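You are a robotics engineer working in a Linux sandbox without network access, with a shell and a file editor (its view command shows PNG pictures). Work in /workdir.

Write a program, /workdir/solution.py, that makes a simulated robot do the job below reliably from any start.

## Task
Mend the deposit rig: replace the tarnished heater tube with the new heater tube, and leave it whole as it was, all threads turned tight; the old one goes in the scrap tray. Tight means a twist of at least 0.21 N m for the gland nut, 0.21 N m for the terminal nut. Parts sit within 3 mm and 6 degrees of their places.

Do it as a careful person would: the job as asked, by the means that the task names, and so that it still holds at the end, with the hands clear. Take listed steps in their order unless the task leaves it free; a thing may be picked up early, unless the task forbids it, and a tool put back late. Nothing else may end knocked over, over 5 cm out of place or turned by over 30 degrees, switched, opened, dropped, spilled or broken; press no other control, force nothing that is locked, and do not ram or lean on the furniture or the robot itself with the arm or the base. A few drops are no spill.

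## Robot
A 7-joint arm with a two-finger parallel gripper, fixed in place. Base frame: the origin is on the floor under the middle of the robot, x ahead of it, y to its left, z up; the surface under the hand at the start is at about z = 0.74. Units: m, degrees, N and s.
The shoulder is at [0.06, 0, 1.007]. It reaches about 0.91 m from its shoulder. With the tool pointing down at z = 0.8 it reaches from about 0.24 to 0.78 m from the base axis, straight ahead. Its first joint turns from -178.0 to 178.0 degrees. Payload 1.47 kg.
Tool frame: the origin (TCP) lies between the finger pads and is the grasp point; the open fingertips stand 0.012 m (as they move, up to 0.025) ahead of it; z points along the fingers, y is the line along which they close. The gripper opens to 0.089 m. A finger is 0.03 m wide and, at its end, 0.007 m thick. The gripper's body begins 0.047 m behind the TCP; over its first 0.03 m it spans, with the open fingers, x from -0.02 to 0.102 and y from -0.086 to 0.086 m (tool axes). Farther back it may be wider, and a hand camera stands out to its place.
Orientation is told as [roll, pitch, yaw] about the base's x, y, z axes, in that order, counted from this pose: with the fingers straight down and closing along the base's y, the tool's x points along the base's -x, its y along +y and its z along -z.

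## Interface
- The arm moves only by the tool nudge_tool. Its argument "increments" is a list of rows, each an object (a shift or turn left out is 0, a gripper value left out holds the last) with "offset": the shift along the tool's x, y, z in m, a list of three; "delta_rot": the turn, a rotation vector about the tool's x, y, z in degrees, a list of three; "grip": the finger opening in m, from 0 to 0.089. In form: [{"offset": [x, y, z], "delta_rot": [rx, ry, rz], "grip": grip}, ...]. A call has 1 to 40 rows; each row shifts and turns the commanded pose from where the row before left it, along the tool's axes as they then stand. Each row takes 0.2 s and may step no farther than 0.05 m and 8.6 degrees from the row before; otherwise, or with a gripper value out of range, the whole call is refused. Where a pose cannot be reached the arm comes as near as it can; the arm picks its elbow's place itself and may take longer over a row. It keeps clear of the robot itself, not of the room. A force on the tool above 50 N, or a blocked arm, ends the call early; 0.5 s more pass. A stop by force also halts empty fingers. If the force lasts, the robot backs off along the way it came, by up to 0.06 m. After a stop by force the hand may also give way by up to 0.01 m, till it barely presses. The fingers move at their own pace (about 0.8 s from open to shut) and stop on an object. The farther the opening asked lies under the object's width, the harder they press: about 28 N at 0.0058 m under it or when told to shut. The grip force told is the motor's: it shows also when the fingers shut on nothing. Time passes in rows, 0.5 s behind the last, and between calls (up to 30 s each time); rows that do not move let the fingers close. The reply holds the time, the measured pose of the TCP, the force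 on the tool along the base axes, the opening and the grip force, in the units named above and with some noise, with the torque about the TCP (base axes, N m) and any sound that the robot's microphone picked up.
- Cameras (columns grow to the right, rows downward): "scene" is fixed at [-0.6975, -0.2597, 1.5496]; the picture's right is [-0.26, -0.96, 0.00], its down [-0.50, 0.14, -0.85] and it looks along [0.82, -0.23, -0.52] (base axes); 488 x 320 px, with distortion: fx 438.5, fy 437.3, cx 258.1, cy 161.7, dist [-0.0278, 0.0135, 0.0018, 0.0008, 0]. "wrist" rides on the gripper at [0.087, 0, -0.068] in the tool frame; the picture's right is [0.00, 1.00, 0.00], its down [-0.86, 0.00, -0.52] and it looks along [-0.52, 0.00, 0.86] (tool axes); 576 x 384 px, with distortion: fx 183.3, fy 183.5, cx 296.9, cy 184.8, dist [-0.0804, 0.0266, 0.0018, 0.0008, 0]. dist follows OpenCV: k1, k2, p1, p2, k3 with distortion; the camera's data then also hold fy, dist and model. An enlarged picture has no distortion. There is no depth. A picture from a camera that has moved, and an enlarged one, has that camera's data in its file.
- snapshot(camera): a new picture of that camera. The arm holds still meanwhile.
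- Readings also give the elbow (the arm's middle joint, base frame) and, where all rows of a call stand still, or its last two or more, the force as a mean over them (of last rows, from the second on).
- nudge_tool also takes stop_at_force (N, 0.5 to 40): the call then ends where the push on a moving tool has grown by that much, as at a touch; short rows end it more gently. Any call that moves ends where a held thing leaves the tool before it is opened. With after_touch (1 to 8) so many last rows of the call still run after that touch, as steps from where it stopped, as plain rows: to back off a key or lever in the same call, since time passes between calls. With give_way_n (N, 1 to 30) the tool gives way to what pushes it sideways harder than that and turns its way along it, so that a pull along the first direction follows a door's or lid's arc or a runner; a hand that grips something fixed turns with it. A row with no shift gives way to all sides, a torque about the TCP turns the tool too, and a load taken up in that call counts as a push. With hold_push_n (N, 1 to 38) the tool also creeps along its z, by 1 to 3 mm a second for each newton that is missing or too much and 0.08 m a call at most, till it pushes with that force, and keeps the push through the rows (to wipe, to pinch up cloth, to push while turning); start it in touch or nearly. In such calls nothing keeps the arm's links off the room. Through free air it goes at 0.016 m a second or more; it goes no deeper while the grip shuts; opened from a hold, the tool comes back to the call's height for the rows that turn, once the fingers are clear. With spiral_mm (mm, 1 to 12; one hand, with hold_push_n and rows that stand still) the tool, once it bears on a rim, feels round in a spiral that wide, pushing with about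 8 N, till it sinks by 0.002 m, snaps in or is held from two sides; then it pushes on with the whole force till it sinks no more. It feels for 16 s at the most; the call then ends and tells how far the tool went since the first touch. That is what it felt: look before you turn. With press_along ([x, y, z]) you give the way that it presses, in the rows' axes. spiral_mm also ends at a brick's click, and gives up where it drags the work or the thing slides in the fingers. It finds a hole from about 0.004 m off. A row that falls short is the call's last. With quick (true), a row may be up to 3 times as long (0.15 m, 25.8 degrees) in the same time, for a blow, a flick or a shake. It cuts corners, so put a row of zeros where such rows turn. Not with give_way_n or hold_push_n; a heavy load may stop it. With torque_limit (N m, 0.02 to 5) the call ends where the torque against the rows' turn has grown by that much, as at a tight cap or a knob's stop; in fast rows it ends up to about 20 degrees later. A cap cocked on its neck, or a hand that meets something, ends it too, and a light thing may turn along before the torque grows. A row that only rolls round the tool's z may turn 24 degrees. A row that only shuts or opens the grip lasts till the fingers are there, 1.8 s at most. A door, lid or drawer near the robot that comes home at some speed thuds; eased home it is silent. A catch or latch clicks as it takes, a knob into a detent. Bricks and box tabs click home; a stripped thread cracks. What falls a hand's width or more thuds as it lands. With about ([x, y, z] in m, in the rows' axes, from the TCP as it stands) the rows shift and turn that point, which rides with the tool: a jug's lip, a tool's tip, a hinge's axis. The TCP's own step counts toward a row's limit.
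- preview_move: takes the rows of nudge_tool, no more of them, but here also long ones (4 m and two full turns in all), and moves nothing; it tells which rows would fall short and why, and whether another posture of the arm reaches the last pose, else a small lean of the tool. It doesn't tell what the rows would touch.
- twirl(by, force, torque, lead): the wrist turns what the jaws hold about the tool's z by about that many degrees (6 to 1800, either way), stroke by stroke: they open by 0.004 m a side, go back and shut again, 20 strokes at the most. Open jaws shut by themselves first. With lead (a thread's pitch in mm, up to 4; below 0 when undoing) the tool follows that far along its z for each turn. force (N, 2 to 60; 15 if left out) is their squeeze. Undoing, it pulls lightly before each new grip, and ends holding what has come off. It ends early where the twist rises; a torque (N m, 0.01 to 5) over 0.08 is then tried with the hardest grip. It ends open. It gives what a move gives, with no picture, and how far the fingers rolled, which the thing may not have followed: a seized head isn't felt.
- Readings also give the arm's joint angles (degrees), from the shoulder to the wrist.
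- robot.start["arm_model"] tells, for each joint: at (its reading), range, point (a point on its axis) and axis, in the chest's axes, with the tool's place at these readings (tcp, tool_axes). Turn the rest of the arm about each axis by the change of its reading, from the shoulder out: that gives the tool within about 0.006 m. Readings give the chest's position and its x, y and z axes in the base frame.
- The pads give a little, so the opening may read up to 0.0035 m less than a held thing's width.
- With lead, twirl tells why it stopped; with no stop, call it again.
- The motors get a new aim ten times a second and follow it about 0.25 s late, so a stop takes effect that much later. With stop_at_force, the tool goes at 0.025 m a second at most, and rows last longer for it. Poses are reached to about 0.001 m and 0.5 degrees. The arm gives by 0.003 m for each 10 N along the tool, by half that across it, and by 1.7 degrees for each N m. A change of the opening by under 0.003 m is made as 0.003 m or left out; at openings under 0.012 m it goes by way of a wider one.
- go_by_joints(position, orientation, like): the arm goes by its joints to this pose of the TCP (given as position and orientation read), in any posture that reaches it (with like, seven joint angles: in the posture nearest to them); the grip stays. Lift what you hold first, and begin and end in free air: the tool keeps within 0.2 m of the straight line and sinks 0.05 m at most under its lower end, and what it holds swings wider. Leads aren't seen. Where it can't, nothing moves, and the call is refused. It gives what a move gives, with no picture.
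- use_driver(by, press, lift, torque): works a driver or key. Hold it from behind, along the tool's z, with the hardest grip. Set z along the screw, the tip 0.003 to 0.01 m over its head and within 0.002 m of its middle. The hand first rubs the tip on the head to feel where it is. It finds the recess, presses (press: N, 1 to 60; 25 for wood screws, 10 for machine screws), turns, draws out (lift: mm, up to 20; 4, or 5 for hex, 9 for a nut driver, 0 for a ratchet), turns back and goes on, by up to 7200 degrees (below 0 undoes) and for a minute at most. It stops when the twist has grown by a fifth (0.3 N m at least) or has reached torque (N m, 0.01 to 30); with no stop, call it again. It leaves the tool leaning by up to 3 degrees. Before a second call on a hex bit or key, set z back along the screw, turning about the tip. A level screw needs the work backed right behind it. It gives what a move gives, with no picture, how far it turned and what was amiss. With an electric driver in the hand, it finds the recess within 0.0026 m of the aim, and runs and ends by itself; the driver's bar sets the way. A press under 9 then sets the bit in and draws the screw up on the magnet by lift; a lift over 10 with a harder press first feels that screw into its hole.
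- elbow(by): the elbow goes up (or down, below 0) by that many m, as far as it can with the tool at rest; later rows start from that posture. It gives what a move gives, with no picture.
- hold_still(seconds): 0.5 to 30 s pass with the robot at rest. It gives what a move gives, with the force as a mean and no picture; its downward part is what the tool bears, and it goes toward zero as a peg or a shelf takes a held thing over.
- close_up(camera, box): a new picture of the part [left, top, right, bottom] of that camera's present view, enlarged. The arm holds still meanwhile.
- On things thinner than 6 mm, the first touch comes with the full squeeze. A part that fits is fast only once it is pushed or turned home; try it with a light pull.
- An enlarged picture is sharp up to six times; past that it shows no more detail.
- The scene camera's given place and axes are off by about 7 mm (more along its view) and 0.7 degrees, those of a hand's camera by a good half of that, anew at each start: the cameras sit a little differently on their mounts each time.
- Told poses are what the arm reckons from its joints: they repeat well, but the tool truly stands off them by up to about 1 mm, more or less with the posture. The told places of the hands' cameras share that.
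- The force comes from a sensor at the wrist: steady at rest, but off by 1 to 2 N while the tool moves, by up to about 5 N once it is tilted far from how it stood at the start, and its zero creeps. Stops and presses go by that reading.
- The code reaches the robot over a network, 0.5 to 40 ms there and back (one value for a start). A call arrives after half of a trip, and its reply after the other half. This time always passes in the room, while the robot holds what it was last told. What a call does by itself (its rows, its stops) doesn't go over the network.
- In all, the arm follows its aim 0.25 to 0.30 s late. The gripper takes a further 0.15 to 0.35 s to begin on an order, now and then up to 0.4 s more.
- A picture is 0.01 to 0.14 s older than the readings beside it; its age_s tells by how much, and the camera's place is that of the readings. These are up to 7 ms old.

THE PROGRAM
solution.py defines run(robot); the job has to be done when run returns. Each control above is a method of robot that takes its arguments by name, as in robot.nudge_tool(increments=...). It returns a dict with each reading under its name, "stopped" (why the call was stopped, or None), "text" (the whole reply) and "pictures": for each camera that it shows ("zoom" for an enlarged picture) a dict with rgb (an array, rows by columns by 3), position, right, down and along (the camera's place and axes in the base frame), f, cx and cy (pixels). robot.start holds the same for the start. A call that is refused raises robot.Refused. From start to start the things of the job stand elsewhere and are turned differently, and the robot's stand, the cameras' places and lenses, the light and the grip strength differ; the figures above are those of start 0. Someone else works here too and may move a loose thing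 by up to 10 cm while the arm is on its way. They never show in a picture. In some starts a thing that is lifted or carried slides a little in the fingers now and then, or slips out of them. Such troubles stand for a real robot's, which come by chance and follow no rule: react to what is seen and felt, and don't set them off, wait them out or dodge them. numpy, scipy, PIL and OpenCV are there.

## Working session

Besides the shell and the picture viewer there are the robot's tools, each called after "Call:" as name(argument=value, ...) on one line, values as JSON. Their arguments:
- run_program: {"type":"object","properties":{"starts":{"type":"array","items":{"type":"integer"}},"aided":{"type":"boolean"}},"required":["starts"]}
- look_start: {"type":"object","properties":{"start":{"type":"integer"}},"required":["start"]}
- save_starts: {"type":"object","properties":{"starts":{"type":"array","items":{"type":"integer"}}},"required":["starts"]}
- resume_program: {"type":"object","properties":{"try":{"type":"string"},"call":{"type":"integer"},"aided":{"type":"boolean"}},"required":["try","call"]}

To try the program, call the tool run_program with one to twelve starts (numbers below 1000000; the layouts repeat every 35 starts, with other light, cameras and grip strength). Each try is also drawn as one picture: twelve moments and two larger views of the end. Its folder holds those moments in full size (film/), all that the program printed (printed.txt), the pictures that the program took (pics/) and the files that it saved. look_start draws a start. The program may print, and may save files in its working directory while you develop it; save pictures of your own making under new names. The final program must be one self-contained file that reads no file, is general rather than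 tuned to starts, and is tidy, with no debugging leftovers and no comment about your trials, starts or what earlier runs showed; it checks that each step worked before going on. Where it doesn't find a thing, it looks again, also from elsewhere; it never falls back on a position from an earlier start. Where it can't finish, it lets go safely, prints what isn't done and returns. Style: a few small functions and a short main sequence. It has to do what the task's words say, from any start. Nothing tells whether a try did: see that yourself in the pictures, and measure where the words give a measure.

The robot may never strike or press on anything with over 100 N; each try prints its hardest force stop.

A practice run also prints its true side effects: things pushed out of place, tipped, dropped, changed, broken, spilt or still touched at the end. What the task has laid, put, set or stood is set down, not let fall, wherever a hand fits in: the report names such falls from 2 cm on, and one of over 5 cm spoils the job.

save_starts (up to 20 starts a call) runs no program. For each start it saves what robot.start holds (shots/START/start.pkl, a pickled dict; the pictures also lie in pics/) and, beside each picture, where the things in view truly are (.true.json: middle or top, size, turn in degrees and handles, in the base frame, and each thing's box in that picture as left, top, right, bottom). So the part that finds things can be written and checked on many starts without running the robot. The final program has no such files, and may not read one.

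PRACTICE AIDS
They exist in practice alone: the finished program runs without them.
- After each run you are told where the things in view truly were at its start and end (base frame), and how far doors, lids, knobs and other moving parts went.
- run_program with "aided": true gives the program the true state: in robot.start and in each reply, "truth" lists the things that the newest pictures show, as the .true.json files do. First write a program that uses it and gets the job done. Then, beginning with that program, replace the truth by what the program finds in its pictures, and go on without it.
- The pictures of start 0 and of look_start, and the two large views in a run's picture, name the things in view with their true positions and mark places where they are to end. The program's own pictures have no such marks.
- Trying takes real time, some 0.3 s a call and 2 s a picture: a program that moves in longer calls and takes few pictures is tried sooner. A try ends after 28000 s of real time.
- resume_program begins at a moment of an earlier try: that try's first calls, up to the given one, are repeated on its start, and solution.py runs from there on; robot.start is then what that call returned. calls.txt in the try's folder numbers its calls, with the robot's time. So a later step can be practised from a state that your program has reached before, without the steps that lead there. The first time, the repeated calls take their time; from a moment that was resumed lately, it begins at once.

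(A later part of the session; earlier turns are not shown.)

```bash
cd /workdir && ls dev runs | head -120
```

```text
dev:
base.py
brief.sh
build.py
e1.py
e10.py
e11.py
e12.py
e13.py
e14.py
e2.py
e3.py
e4.py
e5.py
e6.py
e7.py
e8.py
e9.py
ed.py
fits.py
last.sh
mk.sh
off.py
p1_motion.py
p2_vision.py
p3_job.py
pick.py
sheet.py
stats.py
t1.py
t10.py
t11.py
t12.py
t13.py
t14.py
t15.py
t16.py
t17.py
t18.py
t2.py
t3.py
t4.py
t5.py
t6.py
t7.py
t8.py
t9.py
unused.py
vis0.py
x_carry.py
x_drop.py
x_perch.py
x_tip.py

runs:
002_start0
003_start3
004_start3
005_start3
006_start3
007_start3
008_start3
009_start3
010_start3
011_start3
012_start3
013_start3
014_start3
015_start3
016_start3
017_start3
018_start3
019_start3
020_start3
021_start3
022_start3
023_start0
023_start1
023_start2
023_start4
024_start0
024_start2
024_start3
024_start4
024_start5
024_start6
025_start35
025_start36
025_start37
025_start38
025_start39
025_start40
025_start41
025_start42
025_start43
025_start44
025_start45
025_start46
026_start0
026_start2
026_start5
026_start6
027_start1
027_start10
027_start11
027_start7
027_start8
027_start9
028_start12
028_start13
028_start14
028_start15
028_start16
028_start17
029_start36
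029_start38
029_start39
029_start42
029_start47
029_start48
```

```bash
cd /workdir/dev && wc -l p*.py && cat p1_motion.py
```

```text
  237 p1_motion.py
  343 p2_vision.py
  732 p3_job.py
   14 pick.py
 1326 total
"""Replaces the tarnished heater tube of the deposit rig.

The rig is taken apart (terminal nut, bus bar, gland nut, insulator bush, tube) and put together again in the order
of its leaflet. Parts are measured by fitting their outlines to enlarged pictures of the hand camera.
"""
from collections import namedtuple
from dataclasses import dataclass, replace
from functools import partial
from itertools import product

import cv2
import numpy as np
from scipy.optimize import least_squares
from scipy.spatial.transform import Rotation
import pickle, time  # DEV
LOG = open('log.txt', 'w')  # DEV
TRUTH, SHOTS = {}, []  # DEV
def log(*a): print(*[np.round(x, 4).tolist() if isinstance(x, (np.ndarray, float)) else x for x in a], file=LOG, flush=True)  # DEV
def keep(view): view.n = len(SHOTS); SHOTS.append(dict(n=view.n, truth=dict(TRUTH), fits=[], **{k: getattr(view, k) for k in ('eye', 'axes', 'focus', 'centre', 'dist', 'tcp', 'tool', 'rgb')}))  # DEV
def note(view, shape, p0, a0, p, a): hasattr(view, 'n') and SHOTS[view.n]['fits'].append(dict(shape=[k for k, v in globals().items() if v is shape], p0=p0, a0=a0, p=p, a=a, score=view.score(shape, p, a), pixels=view.outline(shape, p, a)[1]))  # DEV
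def dump(): pickle.dump([dict(s, rgb=cv2.imencode('.jpg', s['rgb'], [1, 97, cv2.IMWRITE_JPEG_SAMPLING_FACTOR, cv2.IMWRITE_JPEG_SAMPLING_FACTOR_444])[1]) for s in SHOTS], open('shots.pkl', 'wb'))  # DEV
class Counted:  # DEV
    def __init__(s, robot): s.r, s.calls, s.start, s.Refused = robot, 0, robot.start, robot.Refused  # DEV
    def __getattr__(s, k):  # DEV
        def call(**kw): s.calls += 1; return getattr(s.r, k)(**kw)  # DEV
        return call  # DEV
def save(job, done, name):  # DEV
    job.arm.rest(); log('=====', done, name, 'call', job.arm.robot.calls, 't', job.arm.reply['time_s']); b = job.bench  # DEV
    pickle.dump(dict(calls=job.arm.robot.calls, error=job.camera.error, whole=job.camera.whole.__dict__, bench=(b.bore, b.yaw, b.tray and tuple(b.tray), b.holder and tuple(b.holder)), parts=[(p.home, p.place, p.axes) for p in b.parts]), open(f'state{done}.pkl', 'wb'))  # DEV
def restore(job, path):  # DEV
    s = pickle.load(open(path, 'rb')); b = job.bench; job.arm.robot.calls = s['calls']; job.camera.error = s['error']; job.camera.whole.__dict__ = s['whole']  # DEV
    b.bore, b.yaw, b.tray, b.holder = *s['bench'][:2], *[f and Fit(*f) for f in s['bench'][2:]]  # DEV
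    for p, v in zip(b.parts, s['parts']): p.home, p.place, p.axes = v  # DEV
def resume(job): return 0  # DEV
def true(name): t = TRUTH.get(name.replace(' tube', ' heater tube') if name.endswith(' tube') else name); return t and [t.get(k) for k in ('centre', 'foot_top_z', 'yaw', 'tilt')]  # DEV

TABLE = 0.74
TRAVEL = 0.985                              # height of the TCP at which a held part clears the rig
FINGERTIPS = 0.025                          # ahead of the TCP, with the fingers nearly shut
EMPTY_STEP, CARRYING_STEP = 0.035, 0.014    # the way that the hand goes in one row
SHOULDER = np.array([0.06, 0.0, 1.007])
UP = np.array([0.0, 0.0, 1.0])
LEVEL = np.eye(3)
TRIES = 10                                  # of each step


class Trouble(Exception):
    """A step has not worked."""


# ---------------------------------------------------------------- geometry

def wrap(angle):
    return (angle + 180) % 360 - 180


def turn(axis, angle):
    return Rotation.from_euler(axis, angle, degrees=True).as_matrix()


def heading(vector):
    return np.degrees(np.arctan2(vector[1], vector[0]))


def bearing(point):
    return heading(point - SHOULDER)


def towards(angle):
    return turn('z', angle)[:, 0]


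def at_height(point, z):
    return np.array([point[0], point[1], z])


def apart(a, b):
    return np.hypot(a[0] - b[0], a[1] - b[1])


def hand(side, lean=0.0):
    """Tool axes with the fingers down, the camera on that side and the hand leaning towards the camera."""
    return turn('z', side) @ np.diag([1.0, -1.0, -1.0]) @ turn('y', -lean)


def camera_side(axes):
    return heading(axes[:, 1]) + 90


def overreach(point, axes):
    """How far a pose lies beyond the stretched arm, whose wrist is 0.247 behind the TCP and 0.076 off its axis."""
    x, y, z = axes.T @ (SHOULDER - point) + [0, 0, 0.247]
    return np.hypot(np.hypot(x, y) - 0.076, z) - 0.641


def within_reach(point, axes):
    """The point, drawn towards the robot as far as need be."""
    for _ in range(4):
        point = point - towards(bearing(point)) * max(0.0, overreach(point, axes))
    return point


# ---------------------------------------------------------------- the arm

class Arm:
    """Moves the tool to poses of the base frame.

    `tcp` and `axes` are the measured pose. Rows count from the commanded pose, about which the measured one
    scatters, so that is kept as a running mean in `aim` and `aim_axes`.
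    """

    def __init__(self, robot):
        self.robot = robot
        self.restart(robot.start)

    def read(self, reply):
        self.reply = reply
        self.tcp = np.array(reply['position'])
        self.axes = turn('xyz', reply['orientation']) @ np.diag([-1.0, 1.0, -1.0])
        self.width = reply['grip_width']
        TRUTH.update({t['name']: t for t in reply.get('truth') or []})  # DEV
        extra = [l for l in reply['text'].split('\n') if l.split(':')[0] not in ('time_s', 'position', 'orientation', 'ft_force', 'wrist_torque', 'grip_width', 'grasp_force', 'joint angles', 'elbow', 'chest position', 'chest axes', 'stopped', 'mean force', "joints allow a turn about the tool's z of") and not l.startswith('stopped in row')]  # DEV
        log('   .', '', 't', reply['time_s'], reply['position'], reply['orientation'], 'F', reply['ft_force'], 'T', reply['wrist_torque'], 'w', reply['grip_width'], reply['grasp_force'], 'q', [round(q) for q in reply['joint angles']], 'STOP ' + reply['stopped'].split(';')[0] if reply['stopped'] else '', ' | '.join(extra))  # DEV
        return reply

    def restart(self, reply):
        """Takes the measured pose for the commanded one, after a move whose end was not known beforehand."""
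        self.read(reply)
        self.aim, self.aim_axes, self.readings = self.tcp, self.axes, 0
        return reply

    def roll_after(self, point, swing):
        """About where the last joint stands after a move to that point with the hand swung round that far."""
        return self.reply['joint angles'][6] + wrap(bearing(point) - bearing(self.aim)) - swing

    def path(self, point, axes, step):
        """Poses up to the given one, turning the way round that the last joint allows."""
        swing = wrap(camera_side(axes) - camera_side(self.aim_axes))
        roll = self.roll_after(point, swing)
        if abs(swing) > 20 and abs(roll) > 180:
            swing += 360 * np.sign(roll)
        tilt = Rotation.from_matrix(self.aim_axes.T @ turn('z', -swing) @ axes).as_rotvec()
        angle = abs(swing) + np.degrees(np.linalg.norm(tilt))
        count = int(np.ceil(max(1, np.linalg.norm(point - self.aim) / step, angle / 8)))
        return [(self.aim + (point - self.aim) * k,
                 turn('z', swing * k) @ self.aim_axes @ Rotation.from_rotvec(tilt * k).as_matrix())
                for k in np.arange(1, count + 1) / count]

    def rows(self, poses):
        starts = [(self.aim, self.aim_axes)] + poses
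        return [{'offset': (a.T @ (q - p)).tolist(),
                 'delta_rot': Rotation.from_matrix(a.T @ b).as_rotvec(degrees=True).tolist()}
                for (p, a), (q, b) in zip(starts, poses)]

    def go(self, point, axes=None, step=None, touch=None):
        """Moves in a straight line, in free air as far as the arm reaches; False if a touch of `touch` N ends it."""
        step = step or (CARRYING_STEP if self.reply['grasp_force'] > 10 else EMPTY_STEP)
        poses = self.path(point, self.aim_axes if axes is None else axes, step)
        if not touch:
            poses = [(within_reach(*pose), pose[1]) for pose in poses]
        limit = {'stop_at_force': touch} if touch else {}
        for first in range(0, len(poses), 40):
            leg = poses[first:first + 40]
            reply = self.read(self.robot.nudge_tool(increments=self.rows(leg), **limit))
            end, end_axes = leg[-1]
            if 'out of reach' in reply['text']:
                self.restart(reply)
                raise Trouble('a pose is out of reach')
            if reply['stopped']:
                self.stop_on_line(end, end_axes)
                if 'as was asked' in reply['stopped']:
                    return False
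                raise Trouble('a move was stopped: ' + reply['stopped'].split(';')[0])
            self.aim, self.aim_axes = end, end_axes
            if not touch:
                self.readings = min(self.readings + 1, 10)
                error = Rotation.from_matrix(end_axes.T @ self.axes).as_rotvec()
                self.aim = end + (self.tcp - end) / self.readings
                self.aim_axes = end_axes @ Rotation.from_rotvec(error / self.readings).as_matrix()
        return True

    def stop_on_line(self, end, end_axes):
        """Notes where a move to that pose has been stopped."""
        way = end - self.aim
        if np.linalg.norm(way) < 1e-4 or np.abs(end_axes - self.aim_axes).max() > 0.02:
            self.restart(self.reply)
        else:
            self.aim = self.aim + way * ((self.tcp - self.aim) @ way) / (way @ way)

    def travel(self, point, axes, height=TRAVEL):
        """Up, across at that height, and down to the pose."""
        if apart(point, self.aim) > 0.02 or np.abs(axes - self.aim_axes).max() > 0.2:
            if self.aim[2] < height - 0.005:
                self.go(at_height(self.aim, height))
            self.go(at_height(point, max(height, point[2])), axes)
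        self.go(point, axes)

    def grip(self, width):
        self.read(self.robot.nudge_tool(increments=[{'grip': width}]))

    def rest(self):
        return self.read(self.robot.hold_still(seconds=0.5))

    def feel(self):
        """Presses down and feels round for the hole that a held part has just missed."""
        self.restart(self.robot.nudge_tool(increments=[{}] * 3, hold_push_n=10, spiral_mm=4,
                                           press_along=(self.aim_axes.T @ -UP).tolist()))

    def twirl(self, **how):
        """Turns a nut until something ends that, and tells what; now and then the hand is set back on its axis."""
        start = self.aim
        for _ in range(7):
            stop = self.restart(self.robot.twirl(force=20, **how))['stopped']
            if stop or self.width > 0.06:
                break
            self.go(at_height(start, min(self.aim[2], start[2] + 0.006)), hand(camera_side(self.aim_axes)), touch=5)
        return stop or ''

    def unfold(self, point):
        """Takes an easy posture, with the camera outwards and the last joint in the middle of its range."""
        side = bearing(point)
        point = within_reach(point, hand(side))
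        try:
            self.restart(self.robot.go_by_joints(position=point.tolist(), orientation=[0, 0, wrap(side + 180)],
                                                 like=[side, 0, 0, 90, 0, 90, 0]))
        except self.robot.Refused:
            self.go(point, hand(side))

    def untwist(self):
        """Gets out of a posture with the elbow or the wrist turned over, in which the hand can hardly lean."""
        joints = self.reply['joint angles']
        if abs(wrap(joints[0] - bearing(self.aim))) > 80 or abs(joints[4]) > 120:
            clear = at_height(SHOULDER + 0.42 * towards(bearing(self.aim)), 1.15)
            log('UNTWIST', self.reply['joint angles'])  # DEV
            self.travel(clear, self.aim_axes, clear[2])
            self.unfold(clear)
```

```bash
cd /workdir/dev && cat p2_vision.py
```

```text
# ---------------------------------------------------------------- shapes
# A shape maps the eye's place in the thing's own frame to the points and tangents of the edges seen from there.

def ring(radius, centre):
    angle = np.linspace(0, 2 * np.pi, int(24 + 3000 * radius), endpoint=False)
    cos, sin = np.cos(angle), np.sin(angle)
    return np.c_[cos, sin, 0 * cos] * radius + centre, np.c_[-sin, cos, 0 * cos]


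def line(start, end, spacing):
    start, way = np.array(start, float), np.subtract(end, start)
    length = np.linalg.norm(way)
    along = np.linspace(0, 1, int(4 + length / spacing))[:, None]
    return start + along * way, np.tile(way / length, (len(along), 1))


def joined(edges):
    return tuple(np.vstack(part) for part in zip(*edges))


def turned(profile, rings, walls):
    """A turned part. In mm: profile and rings as (height, radius), walls as (from, to, radius)."""
    heights, radii = np.array(profile).T / 1000
    circles = [ring(radius, height * UP) for height, radius in np.array(rings) / 1000]

    def shape(eye):
        sides = []
        for low, high, radius in np.array(walls) / 1000:
            graze = np.degrees(np.arccos(radius / max(radius, np.hypot(*eye[:2]))))
            for rim in (radius * towards(heading(eye) + graze), radius * towards(heading(eye) - graze)):
                sides.append(line(rim + low * UP, rim + high * UP, 0.0025))
        points, tangents = joined(circles + sides)
        sight = (eye - points) / np.linalg.norm(eye - points, axis=1, keepdims=True)
        probe = points[:, None] + sight[:, None] * np.geomspace(0.001, 0.05, 20)[:, None]
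        solid = np.interp(probe[..., 2], heights, radii, left=0, right=0) - 0.0002
        seen = (np.hypot(probe[..., 0], probe[..., 1]) >= solid).all(axis=1)
        return points[seen], tangents[seen]
    return shape


def block(length, width, height, corner, holes=(), solid=True):
    """The top of a block with round corners and its near lower edges. In mm: holes as (along, height, radius)."""
    length, width, height, corner = np.array([length, width, height, corner]) / 1000

    def shape(eye):
        edges = [ring(radius / 1000, [along / 1000, 0, z / 1000]) for along, z, radius in holes]
        for angle, out, half in ((0, length, width), (90, width, length), (180, length, width), (270, width, length)):
            middle, run = towards(angle) * out / 2, towards(angle + 90) * (half / 2 - corner)
            near = solid and (eye - middle) @ towards(angle) > 0.01
            for z in (height, 0) if near else (height,):
                edges.append(line(middle - run + z * UP, middle + run + z * UP, length / 30))
        return joined(edges)
    return shape


def tube_shape(lowest):
    """A heater tube, thick at its ends, as far as it stands out above `lowest` mm."""
    rings = [(0, 2.2), (1, 3), (48, 3), (113, 3), (160, 3), (161, 2.2)]
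    walls = [(2, 46, 3), (52, 109, 1.95), (115, 159, 3)]
    return turned([(0, 2.2), (1, 3), (48, 3), (50, 1.95), (111, 1.95), (113, 3), (160, 3), (161, 2.2)],
                  [r for r in rings if r[0] > lowest and r[0] not in (48, 113)],
                  [(max(low, lowest), high, radius) for low, high, radius in walls if high > lowest])


NUT = turned([(0, 9.8), (3.2, 9.8), (3.3, 14.3), (16, 14.2), (17, 13.1)],
             [(17, 4.3), (17, 13.1), (16, 14.15), (3.3, 14.4), (0, 9.8), (0, 4.3)], [(4, 15, 14.45)])
GLAND = turned([(0, 14.2), (1.2, 15.3), (23.8, 15.2), (25, 14.1)],
               [(25, 4.1), (25, 14.1), (23.8, 15.15), (1.2, 15.45), (0, 14.2), (0, 8)], [(2, 23, 15.45)])
BUSH = turned([(0, 4.7), (0.8, 5.4), (7.6, 5.4), (7.7, 7.5), (16.7, 7.5), (17, 7.25)],
              [(17, 7.18), (17, 4.43), (7.7, 7.52), (0.8, 5.38), (0, 3.3)], [(8.5, 16, 7.48), (1.5, 7, 5.38)])
TUBE = tube_shape(-1)
TUBE_TOP = tube_shape(124)
BAR = block(134.8, 22.4, 10, 4, [(along, *rim) for along in (-55, 0, 55) for rim in ((10, 5.4), (9, 4.3))])
HOLDER = block(96, 60, 44, 5, [(-24, 44, 4), (24, 44, 4)])
TRAY = block(218, 98, 22, 14, solid=False)


# ---------------------------------------------------------------- pictures

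Fit = namedtuple('Fit', 'score place axes')
SEEN = 0.45                                 # an outline with this score has probably been seen
CLEAR = 0.6                                 # ... and with this score surely
GRID = 0.002


def tinted(rgb, tint):
    """How much each pixel has that tint, given as a box in (log red/green, log green/blue)."""
    red, green, blue = np.log(cv2.GaussianBlur(rgb.astype(np.float32), (0, 0), 0.7) + 8).transpose(2, 0, 1)
    (a0, a1), (b0, b1) = tint
    a, b = red - green, green - blue
    return np.clip(np.minimum.reduce([a - a0, a1 - a, b - b0, b1 - b]) / 0.1 + 0.5, 0, 1)


RED = ((0.45, 3.0), (-0.45, 0.3))
COPPER = ((0.25, 1.1), (0.28, 2.0))
BRASS = ((-0.15, 0.31), (0.33, 2.0))
TEAL = ((-3.0, -0.48), (-0.22, 0.25))
BLUE = ((-2.0, -0.2), (-2.0, -0.34))


class View:
    """A picture, freed of the colour cast `white`, and the place that it was taken from."""

    def __init__(self, picture, eye=None, axes=None, white=1.0):
        self.rgb = np.clip(picture['rgb'] / white, 0, 255).round().astype(np.uint8)
        self.eye = np.array(picture['position']) if eye is None else eye
        self.axes = told_axes(picture) if axes is None else axes
        self.focus = np.array([picture['f'], picture.get('fy', picture['f'])])
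        self.centre = np.array([picture['cx'], picture['cy']])
        self.dist = picture.get('dist')
        fine, coarse = (cv2.GaussianBlur(self.rgb.astype(np.float32), (0, 0), blur) for blur in (1.0, 5.0))
        self.slopes = [cv2.Sobel(fine, -1, dx, 1 - dx, scale=1 / 8) / (coarse + 25) for dx in (1, 0)]

    def project(self, points):
        local = (points - self.eye) @ self.axes
        flat = local[..., :2] / np.maximum(local[..., 2:], 1e-3)
        if self.dist is not None:
            square = np.minimum((flat ** 2).sum(axis=-1, keepdims=True), 9)
            flat = flat * (1 + self.dist[0] * square + self.dist[1] * square ** 2)
        return flat * self.focus + self.centre

    def scale(self, point):
        """Pixels to the metre at that point."""
        return self.focus[0] / ((point - self.eye) @ self.axes[:, 2])

    def outline(self, shape, place, axes):
        """The shape's edge points, their pixels and the edges' normals in the picture."""
        points, tangents = shape(axes.T @ (self.eye - place))
        pixels = self.project(place + points @ axes.T)
        run = self.project(place + (points + 1e-4 * tangents) @ axes.T) - pixels
        run /= np.linalg.norm(run, axis=1, keepdims=True) + 1e-12
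        return points, pixels, np.c_[-run[:, 1], run[:, 0]]

    def edginess(self, pixels, normals):
        """From 0 to 1: how clearly edges run through these pixels."""
        dx, dy = (sample(slope, pixels) for slope in self.slopes)
        nx, ny = normals[..., :1].astype(np.float32), normals[..., 1:].astype(np.float32)
        step = np.linalg.norm(dx * nx + dy * ny, axis=-1) - 0.5 * np.linalg.norm(dx * ny - dy * nx, axis=-1)
        step = np.maximum(step, 0)
        return step / (step + 0.03)

    def score(self, shape, place, axes):
        return float(self.edginess(*self.outline(shape, place, axes)[1:]).mean())

    def share(self, tint, shape, fit):
        """How much of a fitted shape has that tint."""
        pixels = self.outline(shape, fit.place, fit.axes)[1]
        inside = [pixels + (np.roll(pixels, len(pixels) // k, axis=0) - pixels) * 0.3 for k in (2, 3, 5)]
        return float(sample(tinted(self.rgb, tint), np.array(inside)).mean())

    def floor_plan(self, z):
        """A grid of level points at that height round the eye, and their colours."""
        steps = np.arange(-0.45, 0.45, GRID)
        grid = np.stack(np.meshgrid(steps, steps, [0.0]), axis=-1)[:, :, 0] + at_height(self.eye, z)
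        return grid, sample(self.rgb, self.project(grid))

    def patches(self, tint, z, area):
        """Where patches of that tint lie, taken to be at height z, the likeliest for that area first."""
        grid, plan = self.floor_plan(z)
        _, labels, stats, _ = cv2.connectedComponentsWithStats((tinted(plan, tint) > 0.5).astype(np.uint8))
        misfit = np.abs(np.log(stats[:, cv2.CC_STAT_AREA] * GRID ** 2 / area))
        return [grid[labels == k].mean(axis=0) for k in np.argsort(misfit) if k and misfit[k] < 1.6]

    def streaks(self, z, length):
        """The middles of thin straight things of that length, the clearest first."""
        grid, plan = self.floor_plan(z)
        ground = cv2.medianBlur(plan, 11).astype(np.float32)
        thin = np.minimum(np.abs(plan - ground).sum(axis=2) / (0.2 * ground.sum(axis=2) + 10), 1)
        x, y = np.mgrid[-55:56, -55:56][::-1] * GRID
        scores = np.zeros_like(thin)
        for angle in np.radians(range(0, 180, 2)):
            along, across = np.abs([x * np.cos(angle) + y * np.sin(angle), y * np.cos(angle) - x * np.sin(angle)])
            body = (along < length / 2) & (across < 0.002)
            beyond = (np.abs(along - length / 2 - 0.015) < 0.01) & (across < 0.002)
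            beside = (along < length / 2) & (np.abs(across - 0.012) < 0.002)
            kernel = body / body.sum() - 0.7 * beyond / beyond.sum() - 0.7 * beside / beside.sum()
            scores = np.maximum(scores, cv2.filter2D(thin, -1, kernel))
        peaks = (scores > 0.25) & (scores == cv2.dilate(scores, np.ones((21, 21))))
        log('      streaks', [(round(float(s), 2), np.round(p[:2], 3).tolist()) for s, p in sorted(zip(scores[peaks], grid[peaks]), key=lambda k: -k[0])[:6]])  # DEV
        return grid[peaks][np.argsort(-scores[peaks])]


def told_axes(picture):
    return Rotation.from_matrix(np.column_stack([picture[k] for k in ('right', 'down', 'along')])).as_matrix()


def sample(image, pixels):
    rows = pixels.reshape(-1, pixels.shape[-2], 2).astype(np.float32)
    return cv2.remap(image, rows, None, cv2.INTER_LINEAR).reshape(pixels.shape[:-1] + image.shape[2:])


def search(view, shape, poses, reach, plane=LEVEL[:2]):
    """The best match of a shape, over the given poses (place, axes) and over shifts in a plane."""
    scale = view.scale(poses[0][0])
    while True:
        steps = np.linspace(-reach, reach, int(np.clip(reach * scale, 13, 101)) | 1)
        shifts = np.stack(np.meshgrid(steps, steps), axis=-1).reshape(-1, 2) @ plane
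        fits = []
        for place, axes in poses:
            points, _, normals = view.outline(shape, place, axes)
            scores = view.edginess(view.project(place + points @ axes.T + shifts[:, None]), normals).mean(axis=1)
            fits.append(Fit(float(scores.max()), place + shifts[scores.argmax()], axes))
        fits.sort(key=lambda fit: -fit.score)
        poses, reach = [fit[1:] for fit in fits[:8]], 1.5 * (steps[1] - steps[0])
        if reach * scale < 1.5:
            return fits[0]


def nearest_edges(view, shape, place, axes, window):
    """For each point of a shape's outline: the point, the nearest edge's pixel, its normal and its strength."""
    points, pixels, normals = view.outline(shape, place, axes)
    offsets = np.arange(-window, window + 0.1, 0.25)
    across = view.edginess(pixels[:, None] + normals[:, None] * offsets[:, None], normals[:, None])
    peaks = np.where((across >= np.roll(across, 1, 1)) & (across > np.roll(across, -1, 1)), across, 0)
    peaks[:, [0, -1]] = 0
    pick = (peaks * np.exp(-0.5 * (offsets / window) ** 2)).argmax(axis=1)
    return points, pixels + normals * offsets[pick, None], normals, peaks[np.arange(len(pick)), pick]


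def refine(view, shape, fit, leeway, frame=LEVEL, pivot=0.0):
    """Draws a fit onto the picture's edges.

    `leeway` is how far it may be off along (mm) and about (degrees) the frame's axes, 0 where it is known. It turns
    about the point of its own z at `pivot`.
    """
    def pose(x):
        x = x * leeway
        axes = Rotation.from_rotvec(frame @ x[3:], degrees=True).as_matrix() @ fit.axes
        return fit.place + frame @ x[:3] / 1000 + pivot * (fit.axes - axes)[:, 2], axes

    def misfit(x, points, pixels, normals, weights):
        place, axes = pose(x)
        return np.r_[x, weights * ((view.project(place + points @ axes.T) - pixels) * normals).sum(axis=1)]

    x = np.zeros(6)
    for window in (6, 4, 3, 2, 2):
        edges = nearest_edges(view, shape, *pose(x), window)
        x = least_squares(misfit, x, args=edges, loss='soft_l1', f_scale=0.7, max_nfev=15).x
    note(view, shape, fit.place, fit.axes, *pose(x))  # DEV
    return Fit(view.score(shape, *pose(x)), *pose(x))


class HandCamera:
    """Takes pictures, and corrects them for how the camera sits on its mount and for its colour cast."""
    PLACE = np.array([0.0865, 0.0, -0.068])
    AXES = Rotation.from_matrix([[0, -0.856, -0.517], [1, 0, 0], [0, -0.517, 0.856]]).as_matrix()

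    def __init__(self, arm):
        self.arm = arm
        if 'wrist' not in arm.robot.start.get('pictures', {}): arm.robot.start['pictures'] = arm.robot.r.snapshot(camera='wrist')['pictures']  # DEV
        self.whole = View(arm.robot.start['pictures']['wrist'])
        self.error = np.zeros(6)
        self.white = np.ones(3)

    def pose(self, tcp, axes, error):
        return (tcp + axes @ (self.AXES.T @ self.PLACE + error[:3]),
                axes @ Rotation.from_rotvec(error[3:]).as_matrix())

    def view(self, picture):
        view = View(picture, *self.pose(self.arm.tcp, told_axes(picture), self.error), self.white)
        view.tcp, view.told = self.arm.tcp, told_axes(picture)
        view.tool = view.told @ self.AXES.T
        keep(view)  # DEV
        return view

    def overview(self):
        self.arm.rest()
        return self.view(self.arm.robot.snapshot(camera='wrist')['pictures']['wrist'])

    def balance(self):
        """Measures the colour cast on the grey body of the gripper, at the foot of the picture."""
        grey = np.median(self.overview().rgb[-8:-2, 220:380], axis=(0, 1)) + 8
        self.white = self.white * grey / grey.mean()
        log('white', self.white)  # DEV

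    def look(self, shape, poses, margin):
        """An enlarged picture that takes in a shape in all these poses, with that much room round it."""
        self.arm.rest()
        whole = self.whole
        whole.eye, whole.axes = self.pose(self.arm.tcp, self.arm.axes @ self.AXES, self.error)
        size = np.array(whole.rgb.shape[1::-1])
        points = np.vstack([place + whole.outline(shape, place, axes)[0] @ axes.T for place, axes in poses])
        pixels = np.vstack([whole.project(points + k * margin * way) for way in whole.axes.T[:2] for k in (-1, 1)])
        low, high = np.clip([pixels.min(axis=0), pixels.max(axis=0)], 0, size)
        half = size / 2 * np.clip(((high - low) / size).max(), 1 / 6, 0.9)
        middle = np.clip((low + high) / 2, half, size - half)
        reply = self.arm.robot.close_up(camera='wrist', box=[int(k) for k in (*(middle - half), *(middle + half))])
        TRUTH.update({t['name']: t for t in reply.get('truth') or []})  # DEV
        return self.view(reply['pictures']['zoom'])

    def sight(self, shape, poses, reach, tint=None, leeway=(2, 2, 0, 0, 0, 3)):
        """Measures a thing that is within `reach` of one of these poses; None if it is not there."""
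        view = self.look(shape, poses, reach + 0.003)
        fit = refine(view, shape, search(view, shape, poses, reach), leeway)
        log('      sight', view.n, fit.score, tint and view.share(tint, shape, fit), fit.place, 'z', fit.axes[:, 2], 'yaw', heading(fit.axes[:, 0]))  # DEV
        return fit if fit.score > SEEN and (not tint or view.share(tint, shape, fit) > 0.3) else None

    def calibrate(self, views, shape, place):
        """Finds the mount's error from views of one fixed thing of known height, and returns where that stands."""
        poses = [(place + rise * UP, LEVEL) for rise in np.arange(-0.014, 0.015, 0.002)]
        fits = [refine(view, shape, search(view, shape, poses, 0.028), (15, 15, 15, 1, 1, 0)) for view in views]
        seen = [(view, view.axes.T @ (fit.place - view.eye)) for view, fit in zip(views, fits) if fit.score > CLEAR]

        def misfit(x):
            cameras = [(*self.pose(view.tcp, view.told, x[:6]), local) for view, local in seen]
            gaps = [eye + axes @ local - at_height(x[6:], place[2]) for eye, axes, local in cameras]
            return np.r_[np.ravel(gaps) / 0.0004, x[:3] / 0.004, x[3:6] / 0.007]

        best = least_squares(misfit, np.r_[self.error, place[:2]], x_scale=1e-3, loss='soft_l1')
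        log('calibrate', best.x * 1000, [round(f.score, 2) for f in fits], np.round(best.fun[:-6] * 0.4, 1))  # DEV
        if len(seen) < len(views) - 1 or np.abs(best.fun).max() > 4:
            raise Trouble('the views of the rig disagree')
        self.error = best.x[:6]
        return at_height(best.x[6:], place[2])


def rig_guesses(view):
    """Where the post may stand and how the rig is turned, by the colours of nuts, bar and post: the best first."""
    red, copper, brass = (cv2.dilate(tinted(view.rgb, tint), np.ones((2, 2))) for tint in (RED, COPPER, BRASS))
    steps = np.arange(-0.85, 0.85, 0.004)
    grid = np.stack(np.meshgrid(steps, steps, [0.0]), axis=-1)[:, :, 0]
    places = grid[(sample(red, view.project(grid + 0.91 * UP)) > 0.5) & (np.linalg.norm(grid, axis=2) < 0.9)]
    guesses = []
    for place in places:
        yaws = bearing(place) + np.arange(-75, 76, 5)
        ways = np.array([towards(yaw) for yaw in yaws])[:, None]

        def share(image, spots):
            along, z = np.array(spots).T[:, :, None]
            return sample(image, view.project(place + ways * along + z * UP)).mean(axis=1)

        scores = (share(red, [(0, 0.905), (0, 0.915), (0.008, 0.912), (-0.008, 0.912)])
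                  + share(copper, [(k, 0.897) for k in (-0.06, -0.042, -0.028, 0.028, 0.042, 0.06)]) * 2
                  + share(copper, [(0, z) for z in (0.8, 0.82, 0.84, 0.86)])
                  + share(brass, [(-0.055, 0.86), (-0.055, 0.87)]))
        guesses.append((scores.max(), at_height(place, TABLE), yaws[scores.argmax()]))
    best = []
    for guess in sorted(guesses, key=lambda g: -g[0]):
        if all(apart(guess[1], other[1]) > 0.05 for other in best):
            best.append(guess)
    return best[:3]
```

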